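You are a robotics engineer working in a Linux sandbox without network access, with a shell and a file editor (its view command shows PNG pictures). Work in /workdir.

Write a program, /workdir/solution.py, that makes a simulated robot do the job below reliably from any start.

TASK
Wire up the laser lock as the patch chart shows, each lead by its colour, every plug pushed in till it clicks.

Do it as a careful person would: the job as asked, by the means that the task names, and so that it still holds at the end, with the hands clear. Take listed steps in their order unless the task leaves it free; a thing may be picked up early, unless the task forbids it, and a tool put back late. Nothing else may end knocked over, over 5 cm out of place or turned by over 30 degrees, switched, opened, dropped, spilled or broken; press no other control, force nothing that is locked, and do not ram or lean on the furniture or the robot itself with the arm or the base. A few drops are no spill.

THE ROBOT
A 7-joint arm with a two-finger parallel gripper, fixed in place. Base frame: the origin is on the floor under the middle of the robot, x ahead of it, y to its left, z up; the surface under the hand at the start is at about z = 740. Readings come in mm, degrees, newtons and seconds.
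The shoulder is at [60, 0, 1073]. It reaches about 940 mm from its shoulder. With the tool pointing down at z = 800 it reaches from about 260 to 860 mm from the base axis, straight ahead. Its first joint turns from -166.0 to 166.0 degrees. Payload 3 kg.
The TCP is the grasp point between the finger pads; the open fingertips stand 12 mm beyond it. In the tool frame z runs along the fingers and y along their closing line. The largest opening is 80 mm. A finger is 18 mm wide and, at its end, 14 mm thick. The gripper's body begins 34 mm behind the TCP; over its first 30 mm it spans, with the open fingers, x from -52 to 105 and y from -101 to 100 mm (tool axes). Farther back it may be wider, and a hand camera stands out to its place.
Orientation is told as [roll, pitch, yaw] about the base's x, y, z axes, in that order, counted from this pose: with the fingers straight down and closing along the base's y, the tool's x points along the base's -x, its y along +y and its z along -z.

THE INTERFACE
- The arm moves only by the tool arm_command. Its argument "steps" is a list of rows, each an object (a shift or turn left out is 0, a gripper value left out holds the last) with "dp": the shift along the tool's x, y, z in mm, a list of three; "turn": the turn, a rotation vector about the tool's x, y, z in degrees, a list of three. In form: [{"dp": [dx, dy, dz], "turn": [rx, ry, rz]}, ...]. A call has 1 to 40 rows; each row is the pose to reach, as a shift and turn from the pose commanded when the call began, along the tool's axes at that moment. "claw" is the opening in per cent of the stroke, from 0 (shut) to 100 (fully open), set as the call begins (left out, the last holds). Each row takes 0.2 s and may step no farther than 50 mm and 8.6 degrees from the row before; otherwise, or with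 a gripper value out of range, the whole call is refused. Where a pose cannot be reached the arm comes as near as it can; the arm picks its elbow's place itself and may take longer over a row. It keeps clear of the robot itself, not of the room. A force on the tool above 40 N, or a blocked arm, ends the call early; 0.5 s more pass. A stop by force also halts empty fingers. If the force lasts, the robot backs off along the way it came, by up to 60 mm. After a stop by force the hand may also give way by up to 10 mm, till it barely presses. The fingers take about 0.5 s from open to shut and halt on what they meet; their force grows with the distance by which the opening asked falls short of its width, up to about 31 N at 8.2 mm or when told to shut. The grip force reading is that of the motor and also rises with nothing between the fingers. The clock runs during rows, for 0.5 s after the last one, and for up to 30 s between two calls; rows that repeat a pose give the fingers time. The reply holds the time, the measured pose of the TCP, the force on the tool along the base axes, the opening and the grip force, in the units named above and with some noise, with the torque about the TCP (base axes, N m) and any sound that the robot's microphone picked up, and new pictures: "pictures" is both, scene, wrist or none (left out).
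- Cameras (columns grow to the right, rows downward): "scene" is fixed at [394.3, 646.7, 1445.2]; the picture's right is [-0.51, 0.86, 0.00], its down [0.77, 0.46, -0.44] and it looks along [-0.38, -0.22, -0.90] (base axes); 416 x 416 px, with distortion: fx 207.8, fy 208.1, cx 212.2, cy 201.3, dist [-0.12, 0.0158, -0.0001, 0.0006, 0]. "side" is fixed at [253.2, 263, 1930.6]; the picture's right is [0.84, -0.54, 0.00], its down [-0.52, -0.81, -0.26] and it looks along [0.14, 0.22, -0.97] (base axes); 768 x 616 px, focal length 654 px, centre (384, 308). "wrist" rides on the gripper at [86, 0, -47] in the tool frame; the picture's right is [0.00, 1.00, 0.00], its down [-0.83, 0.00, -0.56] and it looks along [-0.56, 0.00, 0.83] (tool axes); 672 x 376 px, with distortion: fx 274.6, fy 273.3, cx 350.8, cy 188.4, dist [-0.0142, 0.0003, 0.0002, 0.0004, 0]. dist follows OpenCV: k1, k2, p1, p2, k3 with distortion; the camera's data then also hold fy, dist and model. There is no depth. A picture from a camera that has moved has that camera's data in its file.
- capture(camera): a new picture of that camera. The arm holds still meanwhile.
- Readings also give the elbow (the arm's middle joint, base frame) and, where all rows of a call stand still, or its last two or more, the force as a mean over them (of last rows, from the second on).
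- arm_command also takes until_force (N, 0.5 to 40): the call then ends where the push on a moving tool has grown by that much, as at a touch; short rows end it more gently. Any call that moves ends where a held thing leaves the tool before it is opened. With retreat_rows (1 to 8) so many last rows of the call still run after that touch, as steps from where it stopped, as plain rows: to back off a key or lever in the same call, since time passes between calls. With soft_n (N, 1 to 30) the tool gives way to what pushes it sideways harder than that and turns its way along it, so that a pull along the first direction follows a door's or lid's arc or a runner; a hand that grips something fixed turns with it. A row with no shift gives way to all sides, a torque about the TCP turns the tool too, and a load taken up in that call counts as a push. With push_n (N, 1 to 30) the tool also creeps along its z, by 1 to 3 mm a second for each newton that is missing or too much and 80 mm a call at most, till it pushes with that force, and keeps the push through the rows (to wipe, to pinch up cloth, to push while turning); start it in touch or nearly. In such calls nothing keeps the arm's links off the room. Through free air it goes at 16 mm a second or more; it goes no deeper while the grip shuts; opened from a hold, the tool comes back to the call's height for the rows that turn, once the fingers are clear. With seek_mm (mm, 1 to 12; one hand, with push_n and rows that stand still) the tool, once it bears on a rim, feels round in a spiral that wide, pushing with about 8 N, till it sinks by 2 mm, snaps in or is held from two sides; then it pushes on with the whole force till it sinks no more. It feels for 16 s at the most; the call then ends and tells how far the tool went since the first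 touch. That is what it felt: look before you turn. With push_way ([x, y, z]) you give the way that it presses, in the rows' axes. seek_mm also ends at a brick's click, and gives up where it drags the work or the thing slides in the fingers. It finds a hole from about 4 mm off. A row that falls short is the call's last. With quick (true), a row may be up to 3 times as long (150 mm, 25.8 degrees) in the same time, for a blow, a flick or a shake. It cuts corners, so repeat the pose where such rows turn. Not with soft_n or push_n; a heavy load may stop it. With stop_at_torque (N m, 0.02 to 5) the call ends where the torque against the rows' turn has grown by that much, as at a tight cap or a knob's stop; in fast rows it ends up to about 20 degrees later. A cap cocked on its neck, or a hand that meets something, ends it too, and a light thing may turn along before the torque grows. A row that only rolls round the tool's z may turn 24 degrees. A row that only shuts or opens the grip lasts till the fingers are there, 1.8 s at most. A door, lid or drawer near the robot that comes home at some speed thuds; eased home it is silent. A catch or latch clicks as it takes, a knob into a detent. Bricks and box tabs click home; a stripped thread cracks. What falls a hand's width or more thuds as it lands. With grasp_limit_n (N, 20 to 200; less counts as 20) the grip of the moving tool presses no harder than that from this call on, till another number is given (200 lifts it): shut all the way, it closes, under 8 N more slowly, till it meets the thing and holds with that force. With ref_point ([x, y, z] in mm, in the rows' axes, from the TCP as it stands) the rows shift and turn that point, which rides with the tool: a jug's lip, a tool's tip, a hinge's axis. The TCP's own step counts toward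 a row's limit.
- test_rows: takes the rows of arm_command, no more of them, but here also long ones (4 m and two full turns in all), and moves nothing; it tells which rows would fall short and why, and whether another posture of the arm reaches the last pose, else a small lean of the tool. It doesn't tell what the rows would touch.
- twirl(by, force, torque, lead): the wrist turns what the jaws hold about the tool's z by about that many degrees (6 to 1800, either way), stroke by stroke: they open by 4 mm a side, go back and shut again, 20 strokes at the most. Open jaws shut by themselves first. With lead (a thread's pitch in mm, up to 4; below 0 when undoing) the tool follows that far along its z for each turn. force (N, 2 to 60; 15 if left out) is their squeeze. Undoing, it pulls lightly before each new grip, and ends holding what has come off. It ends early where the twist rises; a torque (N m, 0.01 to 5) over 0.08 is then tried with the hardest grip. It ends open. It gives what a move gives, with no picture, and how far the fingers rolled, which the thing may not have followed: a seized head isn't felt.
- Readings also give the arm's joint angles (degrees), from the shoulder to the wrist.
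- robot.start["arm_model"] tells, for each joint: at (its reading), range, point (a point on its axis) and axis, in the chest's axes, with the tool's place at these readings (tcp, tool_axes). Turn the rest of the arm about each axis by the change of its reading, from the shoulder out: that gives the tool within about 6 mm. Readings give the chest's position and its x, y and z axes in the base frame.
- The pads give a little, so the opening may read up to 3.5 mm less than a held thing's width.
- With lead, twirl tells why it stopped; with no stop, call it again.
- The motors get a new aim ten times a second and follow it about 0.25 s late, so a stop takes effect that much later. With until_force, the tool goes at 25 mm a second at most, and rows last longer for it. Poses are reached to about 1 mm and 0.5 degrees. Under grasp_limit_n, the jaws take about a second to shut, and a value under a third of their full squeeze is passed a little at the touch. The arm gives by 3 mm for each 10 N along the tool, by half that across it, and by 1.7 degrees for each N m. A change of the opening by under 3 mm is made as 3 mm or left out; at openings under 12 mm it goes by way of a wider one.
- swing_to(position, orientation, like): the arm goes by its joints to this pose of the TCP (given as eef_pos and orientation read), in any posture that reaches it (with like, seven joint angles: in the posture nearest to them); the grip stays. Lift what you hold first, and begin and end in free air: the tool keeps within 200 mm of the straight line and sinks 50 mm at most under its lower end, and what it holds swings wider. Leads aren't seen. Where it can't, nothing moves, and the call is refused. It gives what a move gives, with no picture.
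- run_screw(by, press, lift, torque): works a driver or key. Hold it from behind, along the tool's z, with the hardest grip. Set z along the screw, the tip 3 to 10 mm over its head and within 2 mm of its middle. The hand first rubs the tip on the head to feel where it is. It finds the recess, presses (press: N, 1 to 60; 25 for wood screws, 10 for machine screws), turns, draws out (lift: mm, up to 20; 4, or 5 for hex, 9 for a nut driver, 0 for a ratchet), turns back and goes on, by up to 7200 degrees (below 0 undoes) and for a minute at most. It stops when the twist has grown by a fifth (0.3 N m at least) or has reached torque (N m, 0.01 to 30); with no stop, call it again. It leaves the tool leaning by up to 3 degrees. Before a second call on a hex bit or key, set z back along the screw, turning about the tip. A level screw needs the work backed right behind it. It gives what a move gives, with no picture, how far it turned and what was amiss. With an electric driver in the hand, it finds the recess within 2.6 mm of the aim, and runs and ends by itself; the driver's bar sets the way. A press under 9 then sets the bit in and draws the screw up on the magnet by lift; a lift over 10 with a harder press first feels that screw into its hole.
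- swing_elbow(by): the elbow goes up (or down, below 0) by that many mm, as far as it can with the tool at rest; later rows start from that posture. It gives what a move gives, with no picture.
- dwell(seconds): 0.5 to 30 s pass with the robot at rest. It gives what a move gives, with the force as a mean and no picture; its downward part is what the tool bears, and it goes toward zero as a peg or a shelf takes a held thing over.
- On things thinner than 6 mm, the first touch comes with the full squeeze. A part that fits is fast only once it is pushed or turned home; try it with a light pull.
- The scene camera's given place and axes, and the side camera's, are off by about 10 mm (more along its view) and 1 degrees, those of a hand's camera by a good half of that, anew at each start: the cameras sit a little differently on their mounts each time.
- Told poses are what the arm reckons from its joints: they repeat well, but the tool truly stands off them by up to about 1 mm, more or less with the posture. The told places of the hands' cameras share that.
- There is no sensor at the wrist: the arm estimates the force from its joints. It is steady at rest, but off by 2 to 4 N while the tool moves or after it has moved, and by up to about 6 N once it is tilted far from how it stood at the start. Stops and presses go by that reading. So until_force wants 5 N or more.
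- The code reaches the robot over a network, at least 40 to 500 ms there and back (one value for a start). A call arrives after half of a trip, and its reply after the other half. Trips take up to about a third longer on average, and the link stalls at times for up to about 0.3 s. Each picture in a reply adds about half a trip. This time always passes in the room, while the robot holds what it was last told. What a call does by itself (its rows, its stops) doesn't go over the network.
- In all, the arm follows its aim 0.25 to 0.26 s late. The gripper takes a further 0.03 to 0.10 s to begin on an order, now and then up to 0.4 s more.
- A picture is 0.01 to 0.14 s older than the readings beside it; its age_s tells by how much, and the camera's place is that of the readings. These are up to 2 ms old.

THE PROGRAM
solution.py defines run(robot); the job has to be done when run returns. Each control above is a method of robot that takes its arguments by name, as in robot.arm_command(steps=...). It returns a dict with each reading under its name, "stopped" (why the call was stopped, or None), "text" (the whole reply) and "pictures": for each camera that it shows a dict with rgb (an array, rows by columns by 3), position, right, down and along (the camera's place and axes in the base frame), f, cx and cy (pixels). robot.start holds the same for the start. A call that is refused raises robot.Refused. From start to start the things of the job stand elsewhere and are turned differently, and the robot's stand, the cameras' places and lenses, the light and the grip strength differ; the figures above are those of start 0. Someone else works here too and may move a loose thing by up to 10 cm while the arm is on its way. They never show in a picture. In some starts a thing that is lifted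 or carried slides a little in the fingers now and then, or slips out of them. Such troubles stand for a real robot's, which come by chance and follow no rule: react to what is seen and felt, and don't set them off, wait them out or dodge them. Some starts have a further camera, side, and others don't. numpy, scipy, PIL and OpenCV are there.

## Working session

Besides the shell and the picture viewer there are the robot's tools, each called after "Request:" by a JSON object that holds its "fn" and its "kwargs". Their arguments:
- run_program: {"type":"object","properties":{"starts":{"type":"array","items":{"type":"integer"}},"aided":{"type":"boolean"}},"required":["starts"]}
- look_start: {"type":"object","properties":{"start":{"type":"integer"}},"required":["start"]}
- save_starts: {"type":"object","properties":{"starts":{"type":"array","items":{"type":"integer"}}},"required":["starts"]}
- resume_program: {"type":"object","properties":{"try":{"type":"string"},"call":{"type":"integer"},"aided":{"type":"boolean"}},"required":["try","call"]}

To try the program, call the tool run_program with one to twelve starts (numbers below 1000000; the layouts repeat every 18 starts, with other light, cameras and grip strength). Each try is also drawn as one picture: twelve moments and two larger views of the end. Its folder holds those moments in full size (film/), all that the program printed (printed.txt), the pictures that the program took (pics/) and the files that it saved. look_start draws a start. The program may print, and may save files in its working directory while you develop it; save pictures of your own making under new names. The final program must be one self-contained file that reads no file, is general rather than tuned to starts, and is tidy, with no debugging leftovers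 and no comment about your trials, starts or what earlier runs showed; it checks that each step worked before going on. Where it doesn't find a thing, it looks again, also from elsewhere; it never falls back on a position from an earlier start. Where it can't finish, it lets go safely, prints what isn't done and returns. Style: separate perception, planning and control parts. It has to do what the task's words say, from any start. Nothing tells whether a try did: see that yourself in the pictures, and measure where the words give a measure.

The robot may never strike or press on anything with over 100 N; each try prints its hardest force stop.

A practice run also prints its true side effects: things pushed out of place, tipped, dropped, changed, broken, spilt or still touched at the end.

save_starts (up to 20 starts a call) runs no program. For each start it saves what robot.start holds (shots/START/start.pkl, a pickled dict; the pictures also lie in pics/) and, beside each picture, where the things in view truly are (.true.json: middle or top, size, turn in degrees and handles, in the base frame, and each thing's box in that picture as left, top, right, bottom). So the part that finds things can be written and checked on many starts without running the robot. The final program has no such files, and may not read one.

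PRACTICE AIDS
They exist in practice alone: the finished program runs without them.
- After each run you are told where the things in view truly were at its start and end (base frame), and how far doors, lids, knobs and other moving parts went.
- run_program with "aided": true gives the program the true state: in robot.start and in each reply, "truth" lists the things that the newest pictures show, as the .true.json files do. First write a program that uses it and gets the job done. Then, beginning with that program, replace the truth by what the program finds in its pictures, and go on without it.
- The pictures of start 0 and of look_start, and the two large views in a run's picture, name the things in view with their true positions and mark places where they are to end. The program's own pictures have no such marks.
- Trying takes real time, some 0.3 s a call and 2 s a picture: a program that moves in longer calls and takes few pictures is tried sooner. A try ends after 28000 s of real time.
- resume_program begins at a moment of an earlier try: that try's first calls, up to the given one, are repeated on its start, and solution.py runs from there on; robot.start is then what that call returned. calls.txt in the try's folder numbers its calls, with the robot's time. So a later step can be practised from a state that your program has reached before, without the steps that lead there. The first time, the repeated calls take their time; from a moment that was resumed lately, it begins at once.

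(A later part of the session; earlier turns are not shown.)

View /workdir/runs/025_start214/film.png

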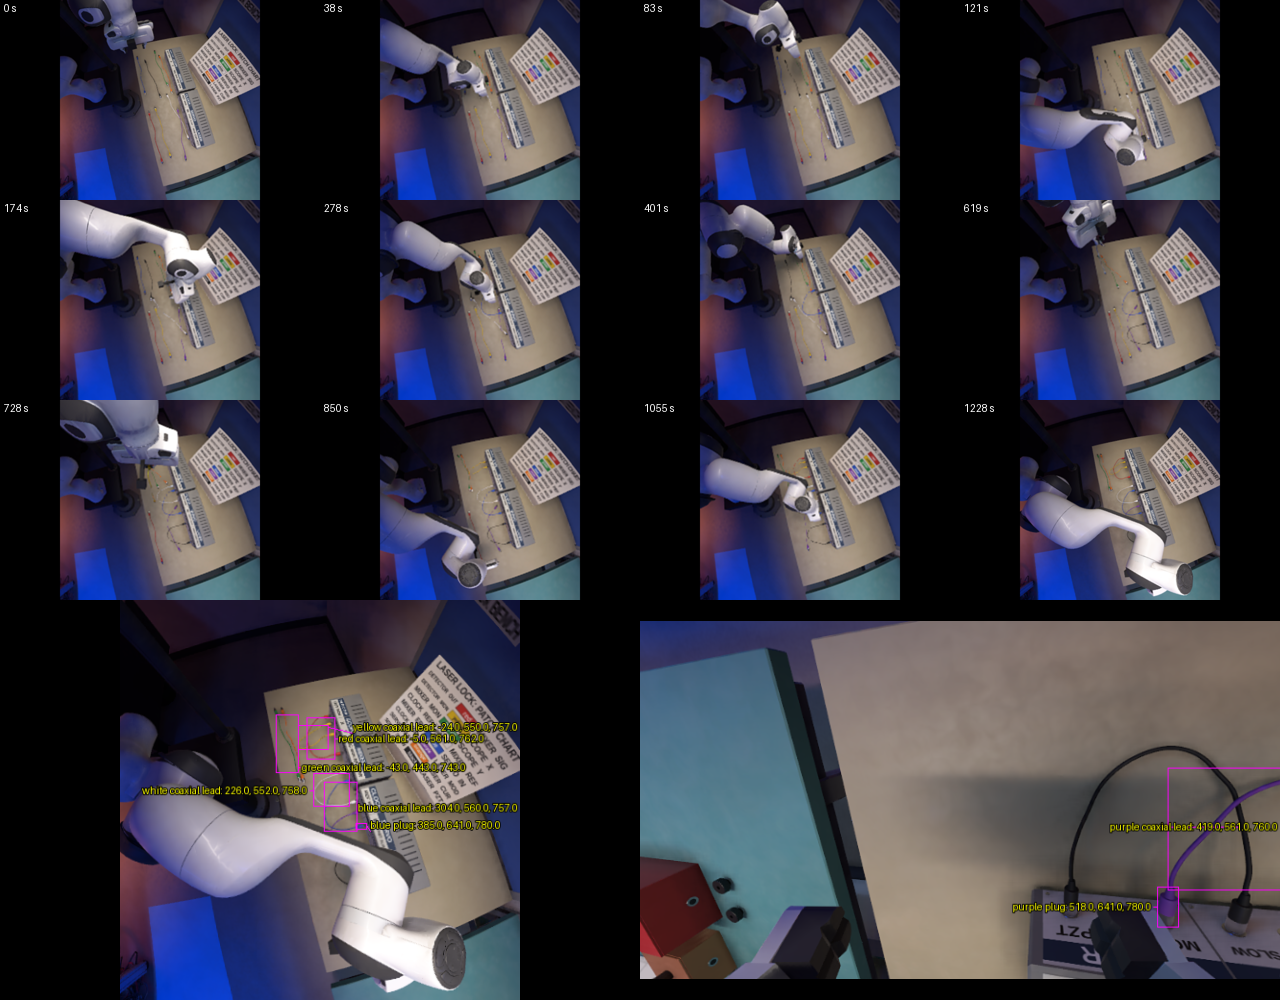

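```bash
cd /workdir && cat src/00_head.py src/10_camera.py
```

```text
"""Wire up the laser lock: eight coloured leads into the sixteen sockets of two boxes.

Apart from the first search for the boxes, everything is reckoned in the bench frame:
u runs along the front panels from the first socket, v runs into the panels and h is the
height over the table, all in mm.  A hand pose is [u, v, h, yaw, tilt, roll]: yaw is the
heading of the hand (90 faces the panels) and tilt leans the fingers toward that heading.
"""
import re
from collections import namedtuple
from contextlib import suppress
from functools import lru_cache
from itertools import islice, product

import cv2
import numpy as np
from scipy import fft
from scipy.optimize import least_squares
from scipy.spatial import KDTree
from scipy.spatial.transform import Rotation

# ======================================================================================
# The job and the shapes of its parts
# ======================================================================================

SOCKETS = {                                     # name: place along the panels
    "DETECTOR OUT": 0, "DETECTOR MON": 40, "SCOPE X": 93, "SCOPE Y": 133,
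    "MIXER SIG": 186, "MIXER MON": 226, "MIXER REF": 266, "MIXER ERR": 306,
    "CLOCK REF": 390, "CLOCK MOD": 430, "SERVO IN": 483, "SERVO FAST": 523,
    "SERVO SLOW": 563, "LASER MOD": 616, "LASER CUR": 656, "LASER PZT": 696}
CHART = {
    "red": ("DETECTOR OUT", "MIXER SIG"), "yellow": ("DETECTOR MON", "SCOPE X"),
    "green": ("MIXER MON", "SCOPE Y"), "white": ("CLOCK REF", "MIXER REF"),
    "blue": ("MIXER ERR", "SERVO IN"), "purple": ("CLOCK MOD", "LASER MOD"),
    "orange": ("SERVO FAST", "LASER CUR"), "black": ("SERVO SLOW", "LASER PZT")}
COLOURS = list(CHART)
PAIRS = {colour: [list(SOCKETS).index(name) for name in names] for colour, names in CHART.items()}
SOCKET_U = np.array(list(SOCKETS.values()), float)
SOCKET_H = 39.9
BOXES = np.array([[-40, -2, 0], [736, 134, 105]], float)    # corners of both boxes together
SHOULDER_H = 333                                # the robot's foot is about level with the table

# A plug's axis is measured from the line between its coloured body and its metal sleeve.
PLUG_R, BODY_LENGTH, SLEEVE_R = 6.5, 16.0, 5.6
SEATED = 12.5                                   # that line's distance from the panel when home


# ======================================================================================
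# Geometry
# ======================================================================================

UP = np.array([0.0, 0.0, 1.0])
FINGERS_DOWN = np.diag([-1.0, 1.0, -1.0])


def heading(yaw, pitch=0.0):
    """Unit vector with this yaw and pitch in degrees."""
    a, b = np.radians([yaw, pitch])
    return np.array([np.cos(a) * np.cos(b), np.sin(a) * np.cos(b), np.sin(b)])


def bearing(vector):
    return np.degrees(np.arctan2(vector[1], vector[0]))


def near_angle(angle, reference):
    """The same angle, within half a turn of the reference."""
    return reference + (angle - reference + 180) % 360 - 180


def hand_axes(pose):
    """Tool axes (as columns) of one hand pose or of many."""
    angles = np.asarray(pose)[..., 3:] * [1, -1, 1]
    return Rotation.from_euler("ZYX", angles, degrees=True).as_matrix() @ FINGERS_DOWN


def hand_pose(position, axes, yaw=90.0):
    """The pose with these tool axes whose yaw is nearest to the given one."""
    z, y, x = Rotation.from_matrix(axes @ FINGERS_DOWN).as_euler("ZYX", degrees=True)
    return np.array([*position, near_angle(z, yaw), -y, x])


def shifted(pose, by):
    return np.r_[pose[:3] + by, pose[3:]]


def at_height(pose, h):
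    return np.r_[pose[:2], h, pose[3:]]


def spread(corners, step=40.0, turn=7.0, ramp=1):
    """Poses along a polyline at most a step and a turn apart, easing in and out over `ramp` of them."""
    corners = np.asarray(corners, float)
    legs = np.diff(corners, axis=0)
    cost = np.maximum(np.linalg.norm(legs[:, :3], axis=1) / step, np.linalg.norm(legs[:, 3:], axis=1) / turn)
    marks = np.r_[0, np.cumsum(cost + 1e-6)]
    n = int(np.ceil(marks[-1])) + ramp - 1
    speed = np.minimum(np.minimum(np.arange(n) + 1, n - np.arange(n)), ramp)
    done = np.cumsum(speed) / speed.sum() * marks[-1]
    return np.stack([np.interp(done, marks, column) for column in corners.T], axis=1)


def box_distance(points, box):
    """Signed distance from points to an upright box given by two corners."""
    out = np.maximum(box[0] - points, points - box[1])
    return np.linalg.norm(np.maximum(out, 0), axis=-1) + np.minimum(out.max(axis=-1), 0)


def orthonormal(matrix):
    u, _, vt = np.linalg.svd(matrix)
    return u @ vt


class Frame:
    """A level frame, placed in the robot's base frame."""

    def __init__(self, origin=(0, 0, 0), yaw=0.0):
        self.origin, self.yaw = np.array(origin, float), yaw
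        self.axes = Rotation.from_euler("z", yaw, degrees=True).as_matrix()

    def local(self, points):
        return (np.asarray(points) - self.origin) @ self.axes

    def base(self, points):
        return np.asarray(points) @ self.axes.T + self.origin


# ======================================================================================
# Perception: cameras and boxes
# ======================================================================================

class View:
    """A picture with its camera's place in a frame; `mount` corrects that place in the camera's axes."""

    def __init__(self, picture, frame, mount=np.zeros(6)):
        told = frame.axes.T @ orthonormal(np.array([picture[k] for k in ("right", "down", "along")]).T)
        self.rgb = picture["rgb"]
        self.eye = frame.local(picture["position"]) + told @ mount[:3]
        self.axes = told @ Rotation.from_rotvec(mount[3:], degrees=True).as_matrix()
        self.lens = np.array([[picture["f"], 0, picture["cx"]],
                              [0, picture.get("fy", picture["f"]), picture["cy"]], [0, 0, 1]])
        self.dist = np.array(picture.get("dist", np.zeros(5)), float)

    def project(self, points):
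        """Pixels of points; those far outside the view come out negative."""
        q = (np.asarray(points, float) - self.eye) @ self.axes
        depth = np.maximum(q[..., 2], 1e-3)
        x, y = q[..., 0] / depth, q[..., 1] / depth
        k1, k2, p1, p2, k3 = self.dist
        r2 = x * x + y * y
        gain = 1 + r2 * (k1 + r2 * (k2 + r2 * k3))
        pixels = np.stack([x * gain + 2 * p1 * x * y + p2 * (r2 + 2 * x * x),
                           y * gain + p1 * (r2 + 2 * y * y) + 2 * p2 * x * y], axis=-1)
        return np.where(r2[..., None] < 5, pixels * self.lens.diagonal()[:2] + self.lens[:2, 2], -100.0)

    def shows(self, points, margin=0):
        pixels = self.project(points)
        return ((pixels >= margin) & (pixels < np.array(self.rgb.shape[1::-1]) - 1 - margin)).all(axis=-1)

    def rays(self, pixels):
        flat = cv2.undistortPoints(np.reshape(pixels, (-1, 1, 2)).astype(float), self.lens, self.dist)[:, 0]
        return np.c_[flat, np.ones(len(flat))] @ self.axes.T

    def at_level(self, pixels, h):
        """The points at height h that these pixels show."""
        rays = self.rays(pixels)
        return self.eye + rays * ((h - self.eye[2]) / np.minimum(rays[:, 2], -1e-3))[:, None]

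    def sample(self, points, image=None):
        """The picture (or an image of its size) at a grid of points."""
        pixels = self.project(points).astype(np.float32)
        return cv2.remap(self.rgb if image is None else image, pixels, None, cv2.INTER_LINEAR)


def grid(corner, across, down, columns, rows):
    x, y = np.meshgrid(np.arange(columns), np.arange(rows))
    return np.asarray(corner, float) + x[..., None] * np.asarray(across) + y[..., None] * np.asarray(down)


def blur(image, sigma):
    return cv2.GaussianBlur(image, (0, 0), sigma)


def detail(image, mask, sigma):
    """An image less its local mean within a mask."""
    return (image - blur(image * mask, sigma) / (blur(mask, sigma) + 1e-6)) * mask


def lid_pattern():
    """Light and dark of the boxes' tops at 1 mm a pixel, with its middle at u = 348, v = 66."""
    pattern, mask = np.zeros((2, 180, 820), np.float32)

    def paint(image, u0, u1, v0, v1, shade):
        image[int(v0 + 24):int(v1 + 24), int(u0 + 62):int(u1 + 62)] = shade

    paint(mask, -33, 729, 2, 131, 1)
    paint(pattern, 343, 353, 0, 133, -0.8)                          # gap between the boxes
    for box in (0, 390):
        paint(pattern, box - 26, box + 332, 6, 34, 0.25)            # white strip
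        paint(pattern, box - 26, box + 332, 34, 57, -0.55)          # blue strip
        for vent in range(box + 21, box + 301, 20):
            paint(pattern, vent, vent + 4, 76, 120, -0.8)
    for u in SOCKET_U:                                              # lettering
        paint(pattern, u - 15, u + 15, 15, 26, -0.1)
    for u, width in ((20, 78), (113, 72), (246, 68), (410, 74), (523, 74), (656, 70)):
        paint(pattern, u - width / 2, u + width / 2, 38, 53, -0.1)
    pattern = detail(blur(pattern, 2.5), mask, 16)
    return pattern / np.sqrt((pattern ** 2).sum() * mask.sum())


def guess_benches(views, table_z):
    """Rough bench frames with their scores, the best first, from the boxes' tops in views of the base frame."""
    size, cell, half = 560, 4.0, 110
    corner = np.array([200 - size * cell / 2, -size * cell / 2, table_z + BOXES[1, 2]])
    points = grid(corner, [cell / 2, 0, 0], [0, cell / 2, 0], 2 * size, 2 * size)
    spectra = []
    for view in views:
        top, seen = (cv2.resize(image.astype(np.float32), (size, size), interpolation=cv2.INTER_AREA)
                     for image in (view.sample(points)[..., :2].mean(axis=2), view.shows(points)))
        top = detail(np.log(top + 12), (seen > 0.99).astype(np.float32), 4)
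        spectra.append(fft.rfft2(top / np.sqrt(blur(top * top, 8) + 0.05 ** 2)))
    pattern, found = lid_pattern(), []
    for yaw in np.arange(-180, 180, 1.5):
        turn = Frame(yaw=yaw).axes
        warp = np.c_[turn[:2, :2].T * cell, [410, 90] - turn[:2, :2].T @ [half * cell, half * cell]]
        kernel = cv2.warpAffine(pattern, warp, (2 * half + 1,) * 2, flags=cv2.INTER_LINEAR | cv2.WARP_INVERSE_MAP)
        kernel = np.conj(fft.rfft2(kernel * cell ** 2, (size, size)))
        for spectrum in spectra:
            match = fft.irfft2(spectrum * kernel, (size, size))
            row, column = np.unravel_index(match.argmax(), match.shape)
            middle = corner[:2] + ((np.array([column, row]) + half) % size + 0.25) * cell
            found.append((match.max(), Frame(np.r_[middle, table_z] - turn @ [348, 66, 0], yaw)))
    guesses = []
    for score, frame in sorted(found, key=lambda item: -item[0]):
        u, v, _ = frame.local([0, 0, 0])
        in_reach = -250 < u < 950 and -900 < v < -350
        if in_reach and all(abs(near_angle(frame.yaw - other.yaw, 0)) > 8 for _, other in guesses):
            guesses.append((score, frame))
    return guesses[:2]


def socket_holes(view, band):
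    """Pixels of the dark round holes that the panels show within `band` mm of the sockets' height."""
    cell, reach = 0.5, 16
    points = grid([-70, 0, SOCKET_H + band + 9], [cell, 0, 0], [0, 0, -cell], 1680, int((2 * band + 18) / cell))
    grey = blur(view.sample(points).astype(np.float32).mean(axis=2), 1)
    y, x = np.mgrid[-reach:reach + 1, -reach:reach + 1] * cell
    r = np.hypot(x, y)
    hole, rim = r < 2.8, (r > 4.3) & (r < 7.5)
    score = cv2.filter2D(np.log(grey + 5), -1, (rim / rim.sum() - hole / hole.sum()).astype(np.float32))
    peaks = (score == cv2.dilate(score, np.ones((31, 31)))) & (score > 0.45)
    found = []
    for row, column in np.argwhere(peaks[reach:-reach, reach:-reach]):
        patch = grey[row:row + 2 * reach + 1, column:column + 2 * reach + 1]
        dark, light = patch[r < 1.5].mean(), np.median(patch[(r > 4) & (r < 5.5)])
        if patch[(r > 5) & (r < 8)].min() < max(0.45 * light, 0.7 * dark + 0.3 * light) or dark > 0.7 * light:
            continue
        weight = np.clip(((dark + light) / 2 - patch) / (light - dark) * 2 + 0.5, 0, 1) * (r < 5)
        offset = np.array([(weight * x).sum(), 0, -(weight * y).sum()]) / weight.sum()
        found.append(points[row + reach, column + reach] + offset)
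    return view.project(np.reshape(found, (-1, 3)))


def match_socket_row(pictures, frame):
    """A calibration that roughly puts the sockets on the holes in these pictures, or None if there is none nearby."""
    holes = [(picture, socket_holes(View(picture, frame), 42)) for picture in pictures]
    best, least = None, 7.0
    for depth, yaw in product(np.arange(-24, 25, 3), np.arange(-4, 4.1, 0.5)):
        mount = np.array([0, 0, depth, 0, 0, 0], float)
        spots = np.vstack([View(picture, frame, mount).at_level(pixels, SOCKET_H)[:, :2]
                           for picture, pixels in holes if len(pixels)] + [np.zeros((0, 2))])
        row = SOCKET_U[:, None] * heading(yaw)[:2]
        shifts = (spots[:, None] - row).reshape(-1, 2)
        for shift in shifts[np.linalg.norm(shifts + row[8] - [SOCKET_U[8], 0], axis=1) < 55]:
            miss = np.linalg.norm(spots[:, None] - shift - row, axis=2).min(axis=1)
            votes = np.exp(-(miss / 5) ** 2).sum()
            if votes > least:
                best, least = Calibration(Frame(frame.base([*shift, 0]), frame.yaw + yaw), mount), votes
    return best


class Calibration:
    """The bench frame, the sockets' places and the hand camera's mount, fitted to pictures of the sockets."""

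    SPREAD = np.array([6, 6, 10, 0.7, 0.7, 0.7, 30, 30, 2, 3, 4, 4, 1])

    def __init__(self, frame, mount):
        self.first_frame, self.pictures = frame, []
        self.values, self.sightings = np.r_[mount, np.zeros(7)], []
        self.mount, self.frame, self.sockets = self._unpack(self.values)

    def _unpack(self, values):
        """Mount (6), shift and turn of the frame (4), shift and turn of the second box (3)."""
        frame = Frame(self.first_frame.base(values[6:9]), self.first_frame.yaw + values[9])
        sockets = np.c_[SOCKET_U, np.zeros(16), np.full(16, SOCKET_H)]
        sockets[8:, 0] += values[10]
        sockets[8:, 1] += values[11] + np.radians(values[12]) * (SOCKET_U[8:] - SOCKET_U[8:].mean())
        return values[:6], frame, sockets

    def _sight(self, picture):
        view = self.view(picture)
        pixels = socket_holes(view, 9)
        if not len(pixels):
            return picture, np.zeros(0, int), np.zeros((0, 2))
        rays = view.rays(pixels)
        miss = np.abs((view.eye[0] - rays[:, 0] * view.eye[1] / rays[:, 1])[:, None] - self.sockets[:, 0])
        near = miss.min(axis=1) < 10
        return picture, miss.argmin(axis=1)[near], pixels[near]

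    def _errors(self, values):
        mount, frame, sockets = self._unpack(values)
        return np.concatenate([(View(picture, frame, mount).project(sockets[which]) - pixels).ravel()
                               for picture, which, pixels in self.sightings] + [0.3 * values / self.SPREAD])

    def _solve(self):
        self.values = least_squares(self._errors, self.values, loss="soft_l1", f_scale=0.3, x_scale=self.SPREAD).x
        self.mount, self.frame, self.sockets = self._unpack(self.values)

    def add(self, pictures):
        self.pictures += pictures
        self.sightings += [self._sight(picture) for picture in pictures]
        self._solve()

    def finish(self):
        """Find the holes anew with the fitted values; tell whether the fit is sound."""
        self.sightings = [self._sight(picture) for picture in self.pictures]
        self._solve()
        errors = np.abs(self._errors(self.values)[:-13])
        return len(errors) > 70 and np.percentile(errors, 75) < 0.8

    def view(self, picture):
        return View(picture, self.frame, self.mount)

    def open_sockets(self, picture):
        """The sockets whose holes a picture shows."""
        _, which, pixels = self._sight(picture)
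        return set(which[np.linalg.norm(self.view(picture).project(self.sockets[which]) - pixels, axis=1) < 4].tolist())
```

```bash
cd /workdir && cat src/20_plugs.py src/30_kin.py
```

```text
# ======================================================================================
# Perception: plugs and cords
# ======================================================================================

Plug = namedtuple("Plug", "colour at yaw pitch quality")

TABLE = np.array([[-260, -290], [940, 70]], float)      # the part of the table that is searched
# Colours against the table: hue and strength of (red - green, yellow - blue) in logarithms, and the hue's leeway.
HUES = {"red": (22, 1.1, 20), "orange": (61, 1.1, 14), "yellow": (89, 1.05, 14),
        "green": (182, 0.8, 30), "blue": (242, 1.2, 24), "purple": (303, 0.85, 26)}


def ramp(values, low, high):
    return np.clip((values - low) / (high - low), 0, 1)


def colour_maps(contrast):
    """How much each pixel is of each lead's colour, and last of anything but table, from its log contrast."""
    red, green, blue = cv2.split(contrast)
    strength, hue = cv2.cartToPolar(red - green, (red + green) / 2 - blue, angleInDegrees=True)
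    maps = {name: ramp(strength, 0.25 * full, 0.65 * full) * ramp(np.abs(near_angle(hue - own, 0)), leeway + 4, leeway - 4)
            for name, (own, full, leeway) in HUES.items()}
    maps["white"] = (ramp(1.6 * blue - 0.3 * (red + green), 0.14, 0.38) * ramp(np.minimum(red, green), -0.3, -0.08)
                     * ramp(strength, 0.6, 0.45))
    maps["black"] = ramp(red + green + blue, -1.2, -2.5) * ramp(strength, 0.7, 0.5)
    return np.stack([maps[name] for name in COLOURS] + [ramp(np.linalg.norm(contrast, axis=2), 0.2, 0.55)])


def plug_probes():
    """Points on and round a plug that tell whether it is there.

    Each is: along the axis, across it, toward the camera, which way that last part counts
    (0 toward the camera, -1 and 1 so that it lies outermost to the rear or front), weight of
    the lead's colour, weight of anything but table.
    """
    probes = []
    for along, across, radius, side, own, other in (
            ((-14.5, -11, -8, -5, -1.5), (0, 2.8, 5.4), PLUG_R, 0, 1.0, 0),     # body
            ((-14.5,), (3, 5.2), PLUG_R, -1, 1.0, 0),
            ((-14, -10, -6, -2), (7.7, 9.3), 0, 0, -0.8, 0),                    # beside it
            ((-17.5, -19.5), (5, 6.2), PLUG_R, -1, -0.8, 0),                    # behind it
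            ((-18, -21, -24, -27), (0, 1.3), 0, 0, 0.6, 0),                     # boot
            ((-23, -27), (4.6,), PLUG_R, -1, -0.4, 0),
            ((1.5, 4), (0, 2.5, 4.6), 6, 0, -0.8, 0),                           # sleeve
            ((2.5, 6.5, 10.5), (0, 4.2), SLEEVE_R, 1, 0, 0.5),
            ((3, 6.5, 10), (7.5,), 0, 0, 0, -0.3),
            ((14, 17, 20.5), (0, 1.2), 0, 0, 0, 0.4),                           # pin
            ((15, 18, 21), (4.6,), SLEEVE_R, 1, 0, -0.35),
            ((25, 28), (0, 1.5), 3, 1, -0.3, -0.3)):
        probes += [[s, y, np.sqrt(max(radius ** 2 - y ** 2, 0)), side, own, other]
                   for s in along for y in {*across, *(-y for y in across)}]
    return np.array(probes)


PROBES = plug_probes()


def plug_balls(at, yaw, pitch=0.0):
    """A plug as a row of balls: middle and radius."""
    along, radius = np.array([[-21, -12, -8, -4, 3, 8, 14, 20], [3.2, 6.8, 6.5, 6.5, 5.8, 5.8, 2.5, 2.5]])
    return np.c_[at + along[:, None] * heading(yaw, pitch), radius]


def seated_plug(socket):
    return socket - [0, SEATED, 0]


class TableView:
    """A hand camera's picture of the table, as maps of the leads' colours."""

    CELL = 2.0

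    def __init__(self, view, hand, opening, filled_sockets):
        self.view = view
        columns, rows = ((TABLE[1] - TABLE[0]) / self.CELL).astype(int)
        self.floor = grid([*TABLE[0], 3], [self.CELL, 0, 0], [0, self.CELL, 0], columns, rows)
        hidden = self._hidden_pixels(hand, opening, filled_sockets)
        self.seen = view.shows(self.floor, 1) & (view.sample(self.floor, hidden) == 0) & ~self._behind_boxes()

        top = np.log(blur(view.sample(self.floor).astype(np.float32), 0.7) + 4)
        self.seen &= self._table_top(top)
        self.ground = self._bare_table(top)

        height, width = hidden.shape
        coarse = grid([1.5, 1.5], [4, 0], [0, 4], width // 4, height // 4)
        cells = (view.at_level(coarse, 3)[:, :2] - TABLE[0]) / self.CELL
        cells = cv2.resize(cells.reshape(coarse.shape).astype(np.float32), (width, height))
        ground = cv2.remap(self.ground, cells, None, cv2.INTER_LINEAR)
        self.usable = (cv2.remap(self.seen.astype(np.uint8), cells, None, cv2.INTER_NEAREST) > 0) & (hidden == 0)
        self.maps = colour_maps(np.log(blur(view.rgb.astype(np.float32), 0.6) + 4) - ground) * self.usable

    def _hidden_pixels(self, hand, opening, filled_sockets):
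        """The fingers and the plugs that are already in."""
        hidden = np.zeros(self.view.rgb.shape[:2], np.uint8)
        corners = np.array(np.meshgrid(*[[0, 1]] * 3)).reshape(3, -1).T
        solids = [hand[:3] + (low - 1 + corners * (high - low + 2)) @ hand_axes(hand).T
                  for low, high in hand_parts(opening)[6:]]
        solids += [socket + [-8, -34, -8] + corners * [16, 34, 16] for socket in filled_sockets]
        for solid in solids:
            pixels = self.view.project(solid)
            pixels = pixels[(pixels != -100).any(axis=1)]
            if len(pixels) > 2:
                cv2.fillConvexPoly(hidden, cv2.convexHull(pixels.astype(np.int32)), 255)
        return hidden

    def _behind_boxes(self):
        bounds = (BOXES[:, None, None] - self.view.eye) / (self.floor - self.view.eye + 1e-9)
        enters, leaves = bounds.min(axis=0).max(axis=-1), bounds.max(axis=0).min(axis=-1)
        return (enters < leaves) & (enters < 1) & (leaves > 0)

    def _table_top(self, top):
        """The cells within the outline of all that has the table's tint."""
        middle = self.seen & (np.abs(self.floor[..., 1] + 130) < 125)
        outline = np.zeros(self.seen.shape, np.uint8)
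        if middle.any():
            contrast = top - np.median(top[middle], axis=0)
            light = contrast.mean(axis=2)
            alike = self.seen & (light > -1.1) & (np.linalg.norm(contrast - light[..., None], axis=2) < 0.2)
            alike = cv2.morphologyEx(alike.astype(np.uint8), cv2.MORPH_OPEN, np.ones((7, 7)))
            _, labels = cv2.connectedComponents(alike)
            inner = np.isin(labels, labels[middle & (labels > 0)])
            if inner.any():
                cv2.fillConvexPoly(outline, cv2.convexHull(cv2.findNonZero(inner.astype(np.uint8))), 1)
        inside = (np.abs(self.floor[..., 0] - 340) < 570) & (self.floor[..., 1] > -250)
        return (cv2.erode(outline, np.ones((5, 5))) > 0) | inside

    def _bare_table(self, top):
        """The table as it would look without the leads: local medians of its brightness and of its tint."""
        code = np.array([[80, 0, 0], [-80, 45, -80], [0, 0, 80]], np.float32)
        offset = np.array([128, 0, 128], np.float32)
        coded = np.clip(top @ code + offset + 0.5, 0, 255).astype(np.uint8)
        # Unseen cells are made half lowest and half highest, which leaves a median as it is.
        coded[~self.seen] = (np.indices(self.seen.shape).sum(axis=0) % 2 * 255)[~self.seen, None]
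        return (cv2.medianBlur(coded, 27) - offset) @ np.linalg.inv(code)

    def top_map(self, colour):
        """One colour's map on the grid of the table."""
        return self.view.sample(self.floor, self.maps[COLOURS.index(colour)]) * self.seen

    def candidates(self, colour):
        """Places, not seen too much aslant, where a colour is thicker than a cord."""
        thick = blur(self.top_map(colour), 4 / self.CELL)
        peaks = (thick == cv2.dilate(thick, np.ones((9, 9)))) & (thick > 0.45)
        peaks &= np.linalg.norm(self.floor[..., :2] - self.view.eye[:2], axis=2) < 1.75 * self.view.eye[2]
        spots = self.floor[peaks][np.argsort(-thick[peaks])[:6]]
        return self.view.at_level(self.view.project(spots), PLUG_R) if len(spots) else spots

    def cord(self, colour):
        """Points of the table that a lead covers, without the specks that the plugs' metal mirrors."""
        _, labels, stats, _ = cv2.connectedComponentsWithStats((self.top_map(colour) > 0.5).astype(np.uint8))
        long = np.hypot(stats[:, cv2.CC_STAT_WIDTH], stats[:, cv2.CC_STAT_HEIGHT]) > 42 / self.CELL
        return self.floor[long[labels] & (labels > 0)][:, :2]

    def match(self, colour, poses):
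        return plug_match(self.view, self.maps, colour, poses)


def plug_match(view, maps, colour, poses):
    """How well (at best about 1) plugs at these [u, v, h, yaw, pitch] agree with a view's colour maps."""
    axis = heading(poses[:, 3], poses[:, 4]).T
    to_eye = view.eye - poses[:, :3]
    ahead = (to_eye * axis).sum(axis=1, keepdims=True)
    facing = to_eye - ahead * axis
    facing /= np.linalg.norm(facing, axis=1, keepdims=True)
    along, across, out, side, own, other = PROBES.T
    out = out * np.where(side == 0, 1, -side * np.sign(ahead))
    points = (poses[:, None, :3] + along[:, None] * axis[:, None] + out[..., None] * facing[:, None]
              + across[:, None] * np.cross(axis, facing)[:, None])
    if colour in ("white", "black"):            # the metal mirrors both
        own = np.where((along > 0) & (along < 12), 0.3 * own, own)
    score = view.sample(points, maps[COLOURS.index(colour)]) @ own + view.sample(points, maps[-1]) @ other
    return score / (np.maximum(own, 0).sum() + np.maximum(other, 0).sum())


def climb(score, start, steps, rounds=7):
    """Climb a score, which takes rows of values, on ever finer grids; a step of 0 holds a value."""
    moves = np.unique(np.array(np.meshgrid(*[(-step, 0, step) for step in steps])).reshape(len(steps), -1).T, axis=0)
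    best, scale = np.array(start, float), 1.0
    for _ in range(rounds):
        scores = score(best + scale * moves)
        best, scale = best + scale * moves[scores.argmax()], scale * 0.68
    return best, scores.max()


def find_plugs(table_view, colour):
    """The plugs of one colour that lie in a view."""
    plugs = []
    for spot in table_view.candidates(colour):
        starts = np.array([[*(spot + ahead * heading(yaw)), yaw, 0] for yaw in range(0, 360, 15) for ahead in (4, 8, 12)])
        scores = table_view.match(colour, starts)
        first = starts[scores.argmax()]
        second = starts[np.where(np.abs(near_angle(starts[:, 3] - first[3], 0)) > 80, scores, -1).argmax()]
        pose, quality = max((climb(lambda poses: table_view.match(colour, poses), start, (2, 2, 0, 7, 0))
                             for start in (first, second)), key=lambda fit: fit[1])
        ends = pose[:3] + np.outer([-24, 20], heading(pose[3]))
        if quality > 0.5 and table_view.view.shows(ends).all():
            plugs.append(Plug(colour, pose[:3], pose[3], 0.0, quality))
    return plugs


def refit_plug(table_view, plug):
    """A known plug, fitted to another view."""
    pose, quality = climb(lambda poses: table_view.match(plug.colour, poses), [*plug.at, plug.yaw, 0], (2, 2, 0, 5, 0))
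    return Plug(plug.colour, pose[:3], pose[3], 0.0, quality)


def distinct(plugs):
    """The best of several sightings of each plug, and at most two plugs of a colour."""
    kept = []
    for plug in sorted(plugs, key=lambda plug: -plug.quality):
        apart = all(np.linalg.norm(plug.at - other.at) > (28 if other.colour == plug.colour else 12) for other in kept)
        if apart and sum(other.colour == plug.colour for other in kept) < 2:
            kept.append(plug)
    return kept


def measure_plug(table_views, plug):
    """A plug's place, height and pitch from close views at different angles."""
    def score(poses):
        lying = ((poses[:, 2] - PLUG_R) / 3) ** 2 + (poses[:, 4] / 6) ** 2
        return np.mean([view.match(plug.colour, poses) for view in table_views], axis=0) - 0.02 * np.log1p(lying)

    rays = (plug.at - table_views[0].view.eye) / (plug.at - table_views[0].view.eye)[2]
    pose, _ = max((climb(score, [*(plug.at + rays * rise), plug.yaw, 0], (1, 1, 0.8, 3, 3), 9) for rise in (0, 3.5, 8)),
                  key=lambda fit: fit[1])
    quality = min(view.match(plug.colour, pose[None])[0] for view in table_views)
    return Plug(plug.colour, pose[:3], pose[3], pose[4], quality)


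def plug_back(view, expected):
    """The middle of the held plug's round back, in the upright plane through the place where it is expected."""
    image = np.log(blur(view.rgb.astype(np.float32), 0.6) + 8)
    spots = grid(expected - [2.5, 0, 7], [0.25, 0, 0], [0, 0, 0.2], 21, 61).reshape(-1, 1, 3)
    ring = heading(np.zeros(48), np.arange(48) * 7.5).T
    edge = view.sample(spots + (PLUG_R - 0.6) * ring, image) - view.sample(spots + (PLUG_R + 0.4) * ring, image)
    edge += edge - edge.mean(axis=2, keepdims=True)                     # a change of tint counts double
    return spots[np.tanh(np.linalg.norm(edge, axis=2) / 0.45).mean(axis=1).argmax(), 0]


# ======================================================================================
# Planning: reach and clearance
# ======================================================================================

class Kinematics:
    """The arm's model in a frame, for many postures at once."""

    MAST = np.array([-160.0, 165.0, 0.0])       # the post on the robot's stand, in the base frame
    BERTHS = np.array([[110] * 6, [115] * 6, np.linspace(132, 88, 6), [88] * 6])    # from it, along each link

    def __init__(self, start, frame):
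        model, chest = start["arm_model"], np.array(start["chest position"])
        self.zero, self.limits = np.array(model["at"]), np.array(model["range"]).T
        self.points = frame.local(np.array(model["point"]) + chest)
        self.axes = np.array(model["axis"]) @ frame.axes
        self.axes /= np.linalg.norm(self.axes, axis=1, keepdims=True)
        self.crosses = np.cross(np.eye(3), self.axes[:, None])
        self.tcp = frame.local(np.array(model["tcp"]) + chest)
        self.tool = frame.axes.T @ orthonormal(np.array(model["tool_axes"]).T)
        self.shoulder, self.mast, self.yaw = self.points[0], frame.local(self.MAST), frame.yaw

    def forward(self, q):
        """TCP, tool axes, joint points and joint axes for rows of joint angles."""
        angles = np.radians(q - self.zero)[..., None, None]
        turns = np.eye(3) + np.sin(angles) * self.crosses + (1 - np.cos(angles)) * (self.crosses @ self.crosses)
        turn, shift = np.tile(np.eye(3), (len(q), 1, 1)), np.zeros((len(q), 3))
        points, axes = np.zeros((2, len(q), 7, 3))
        for i in range(7):
            points[:, i], axes[:, i] = turn @ self.points[i] + shift, turn @ self.axes[i]
            turn = turn @ turns[:, i]
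            shift = points[:, i] - turn @ self.points[i]
        return turn @ self.tcp + shift, turn @ self.tool, points, axes

    def _step(self, q, position, tool, freedom=np.ones(7)):
        """One least-motion step toward a pose, and how far off (about mm) the arm was before it."""
        tcp, axes_now, points, axes = self.forward(q)
        error = np.c_[(position - tcp) / 1000, Rotation.from_matrix(tool @ axes_now.transpose(0, 2, 1)).as_rotvec()]
        jacobian = np.concatenate([np.cross(axes, tcp[:, None] - points) / 1000, axes], axis=2)
        freedom, move = np.tile(freedom, (len(q), 1)), np.zeros(q.shape)
        for _ in range(2):                      # the other joints make up for one that reaches its stop
            weighted, rest = jacobian * freedom[..., None], error - (np.radians(move)[..., None] * jacobian).sum(axis=1)
            pull = np.linalg.solve(jacobian.transpose(0, 2, 1) @ weighted + 2e-5 * np.eye(6), rest[..., None])
            move += np.degrees(weighted @ pull)[..., 0]
            move /= np.maximum(1, np.abs(move).max(axis=1, keepdims=True) / 25)
            reached = np.clip(q + move, self.limits[0] + 3, self.limits[1] - 3)
            stopped = reached != q + move
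            if not stopped.any():
                break
            freedom, move = freedom * ~stopped, (reached - q) * stopped
        return reached, np.linalg.norm(error * [1000, 1000, 1000, 200, 200, 200], axis=1)

    def azimuth(self, point):
        return near_angle(bearing(point[:2] - self.shoulder[:2]), 90)

    def wrist_yaw(self, yaw, point):
        """This heading at this point, wound the way the last joint can take it."""
        return near_angle(yaw, self.azimuth(point) + 45)

    def postures(self, pose):
        """Postures for a pose, with the elbow swung to different sides."""
        q = np.array([[0, lift, swing, 135, 0, 40, 0] for lift, swings in ((25, range(-90, 91, 15)), (-25, range(60, 136, 25)))
                      for swing in swings], float)
        tcp, axes, _, _ = self.forward(q)
        bearings = np.array([bearing(vector) for vector in (tcp - self.shoulder) @ Frame(yaw=-self.yaw).axes])
        headings = np.array([bearing(-vector) for vector in axes[:, :, 0] @ Frame(yaw=-self.yaw).axes])
        q[:, 0] = self.azimuth(pose) + self.yaw - bearings
        q[:, 6] = self.azimuth(pose) - pose[3] + near_angle(headings - bearings, 0)
        tool = hand_axes(pose)
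        for _ in range(14):
            q, _ = self._step(q, pose[:3], tool, np.array([1, 1, 0.02, 1, 0.5, 1, 1]))
        return q

    def follow(self, q, poses):
        """Follow poses from each of some postures: the postures at the end, and how easy each run is.

        Ease is the least room in degrees to a joint's end stop; racing joints, missed poses
        and coming close to the mast count against it.
        """
        ease = np.full(len(q), 30.0)
        for pose, tool in zip(poses, hand_axes(poses)):
            before = q
            for _ in range(9):
                q, miss = self._step(q, pose[:3], tool)
                if not ((miss > 0.5) & (ease > 0)).any():
                    break
            racing = np.abs(q - before).max(axis=1) * (1 if pose[2] < 75 else 0.5)
            room = np.minimum(q - self.limits[0], self.limits[1] - q).min(axis=1)
            points = self.forward(q)[2][:, [0, 2, 3, 4, 6], :2]
            links = points[:, :-1, None] + np.diff(points, axis=1)[:, :, None] * np.linspace(0, 1, 6)[:, None]
            to_mast = (np.linalg.norm(links - self.mast[:2], axis=-1) - self.BERTHS).min(axis=(1, 2))
            ease = np.min([ease, room + 5, 45 - racing, 40 - 20 * miss, to_mast / 2 + 5], axis=0)
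        return q, ease

    def best_posture(self, corners, present=None):
        """The posture to start a path in, and its ease."""
        q = self.postures(corners[0])
        _, ease = self.follow(q, np.vstack([corners[0], spread(corners, 50, 10)]))
        cost = np.abs(q[:, 2]) / 15 + np.abs(q[:, 4]) / 15 - np.minimum(ease, 22)
        if present is not None:
            cost += np.abs(q - present).max(axis=1) / 40
        return q[cost.argmin()], ease[cost.argmin()]


def hand_parts(opening):
    """The hand as boxes in the tool's axes."""
    gap = opening / 2
    parts = [[[-22, -101, -60], [22, 101, -35]], [[-32, -104, -105], [32, 104, -50]],   # body
             [[-51, -18, -80], [-20, 18, -45]],                                         # block ahead
             [[20, -23, -90], [96, 23, -40]], [[60, -23, -90], [105, 23, -50]],         # camera behind
             [[-50, -50, -230], [50, 50, -105]]]                                        # wrist
    for thick, z0, z1 in ((14, 2, 12), (17, -8, 2), (26, -35, -8)):                     # fingers
        parts += [[[-9, gap, z0], [9, gap + thick, z1]], [[-9, -gap - thick, z0], [9, -gap, z1]]]
    return np.array(parts, float)


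@lru_cache
def hand_outline(opening):
    """Points along the edges of the hand's parts, in the tool's axes."""
    line = np.linspace(0, 1, 9)
    edges = np.vstack([np.insert(np.tile([a, b], (9, 1)).astype(float), axis, line, axis=1)
                       for axis in range(3) for a in (0, 1) for b in (0, 1)])
    return np.vstack([low + edges * (high - low) for low, high in hand_parts(opening)])


def room_to_boxes(positions, axes, opening):
    """Least distance from the hand at these places to the boxes and to the chart leaning behind them."""
    points = positions[:, None] + hand_outline(opening) @ axes.transpose(0, 2, 1)
    to_chart = np.maximum(points[..., 2] - 450, 0.45 * points[..., 2] - 0.9 * (points[..., 1] - 125))
    to_chart = np.maximum(to_chart, np.abs(points[..., 0] - 348) - 480)
    return min(box_distance(points, BOXES).min(), to_chart.min())


def room_to_table(positions, axes, opening):
    return (positions[:, None, 2] + axes[:, 2] @ hand_outline(opening).T).min()


def room_to_balls(pose, opening, balls):
    """Least distance from the hand to balls, given as rows of middle and radius."""
    if not len(balls):
        return np.inf
    local = (balls[:, :3] - pose[:3]) @ hand_axes(pose)
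    return min((box_distance(local, part) - balls[:, 3]).min() for part in hand_parts(opening))


def camera_pose(eye, target, right):
    """The hand pose that aims its camera from the eye at the target, the picture's right near `right`."""
    along = (target - eye) / np.linalg.norm(target - eye)
    right = right - along * (right @ along)
    right /= np.linalg.norm(right)
    in_tool = orthonormal(np.array([[0, 1, 0], [-0.83, 0, -0.56], [-0.56, 0, 0.83]]).T)
    axes = np.array([right, np.cross(along, right), along]).T @ in_tool.T
    return hand_pose(eye - axes @ [86, 0, -47], axes)


def overhead_pose(kinematics, target, height):
    """A reachable pose that looks at a point of the table as steeply as may be, or None."""
    homeward = -heading(kinematics.azimuth(target))
    for back in (0, 50, 100, 150, 200, 260, 320):
        for right in (heading(180), np.cross(homeward, UP)):
            pose = camera_pose(target + height * UP + back * homeward - [0, 25, 0], target, right)
            if kinematics.best_posture([pose, pose])[1] > 8 and room_to_boxes(pose[None, :3], hand_axes([pose]), 80) > 25:
                return pose
    return None


def socket_view_poses():
    """Poses that show the sockets from many sides, as the fit of the camera's mount needs."""
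    for u in (70, 250, 450, 630):
        for yaw, tilt, roll, reach in ((122, 12, -16, 115), (90, 21, 0, 80), (58, 26, 16, 115)):
            position = [u, 0, 0] - reach * heading(yaw) + (85 + abs(roll)) * UP
            yield np.array([*position, yaw, tilt, roll])
```

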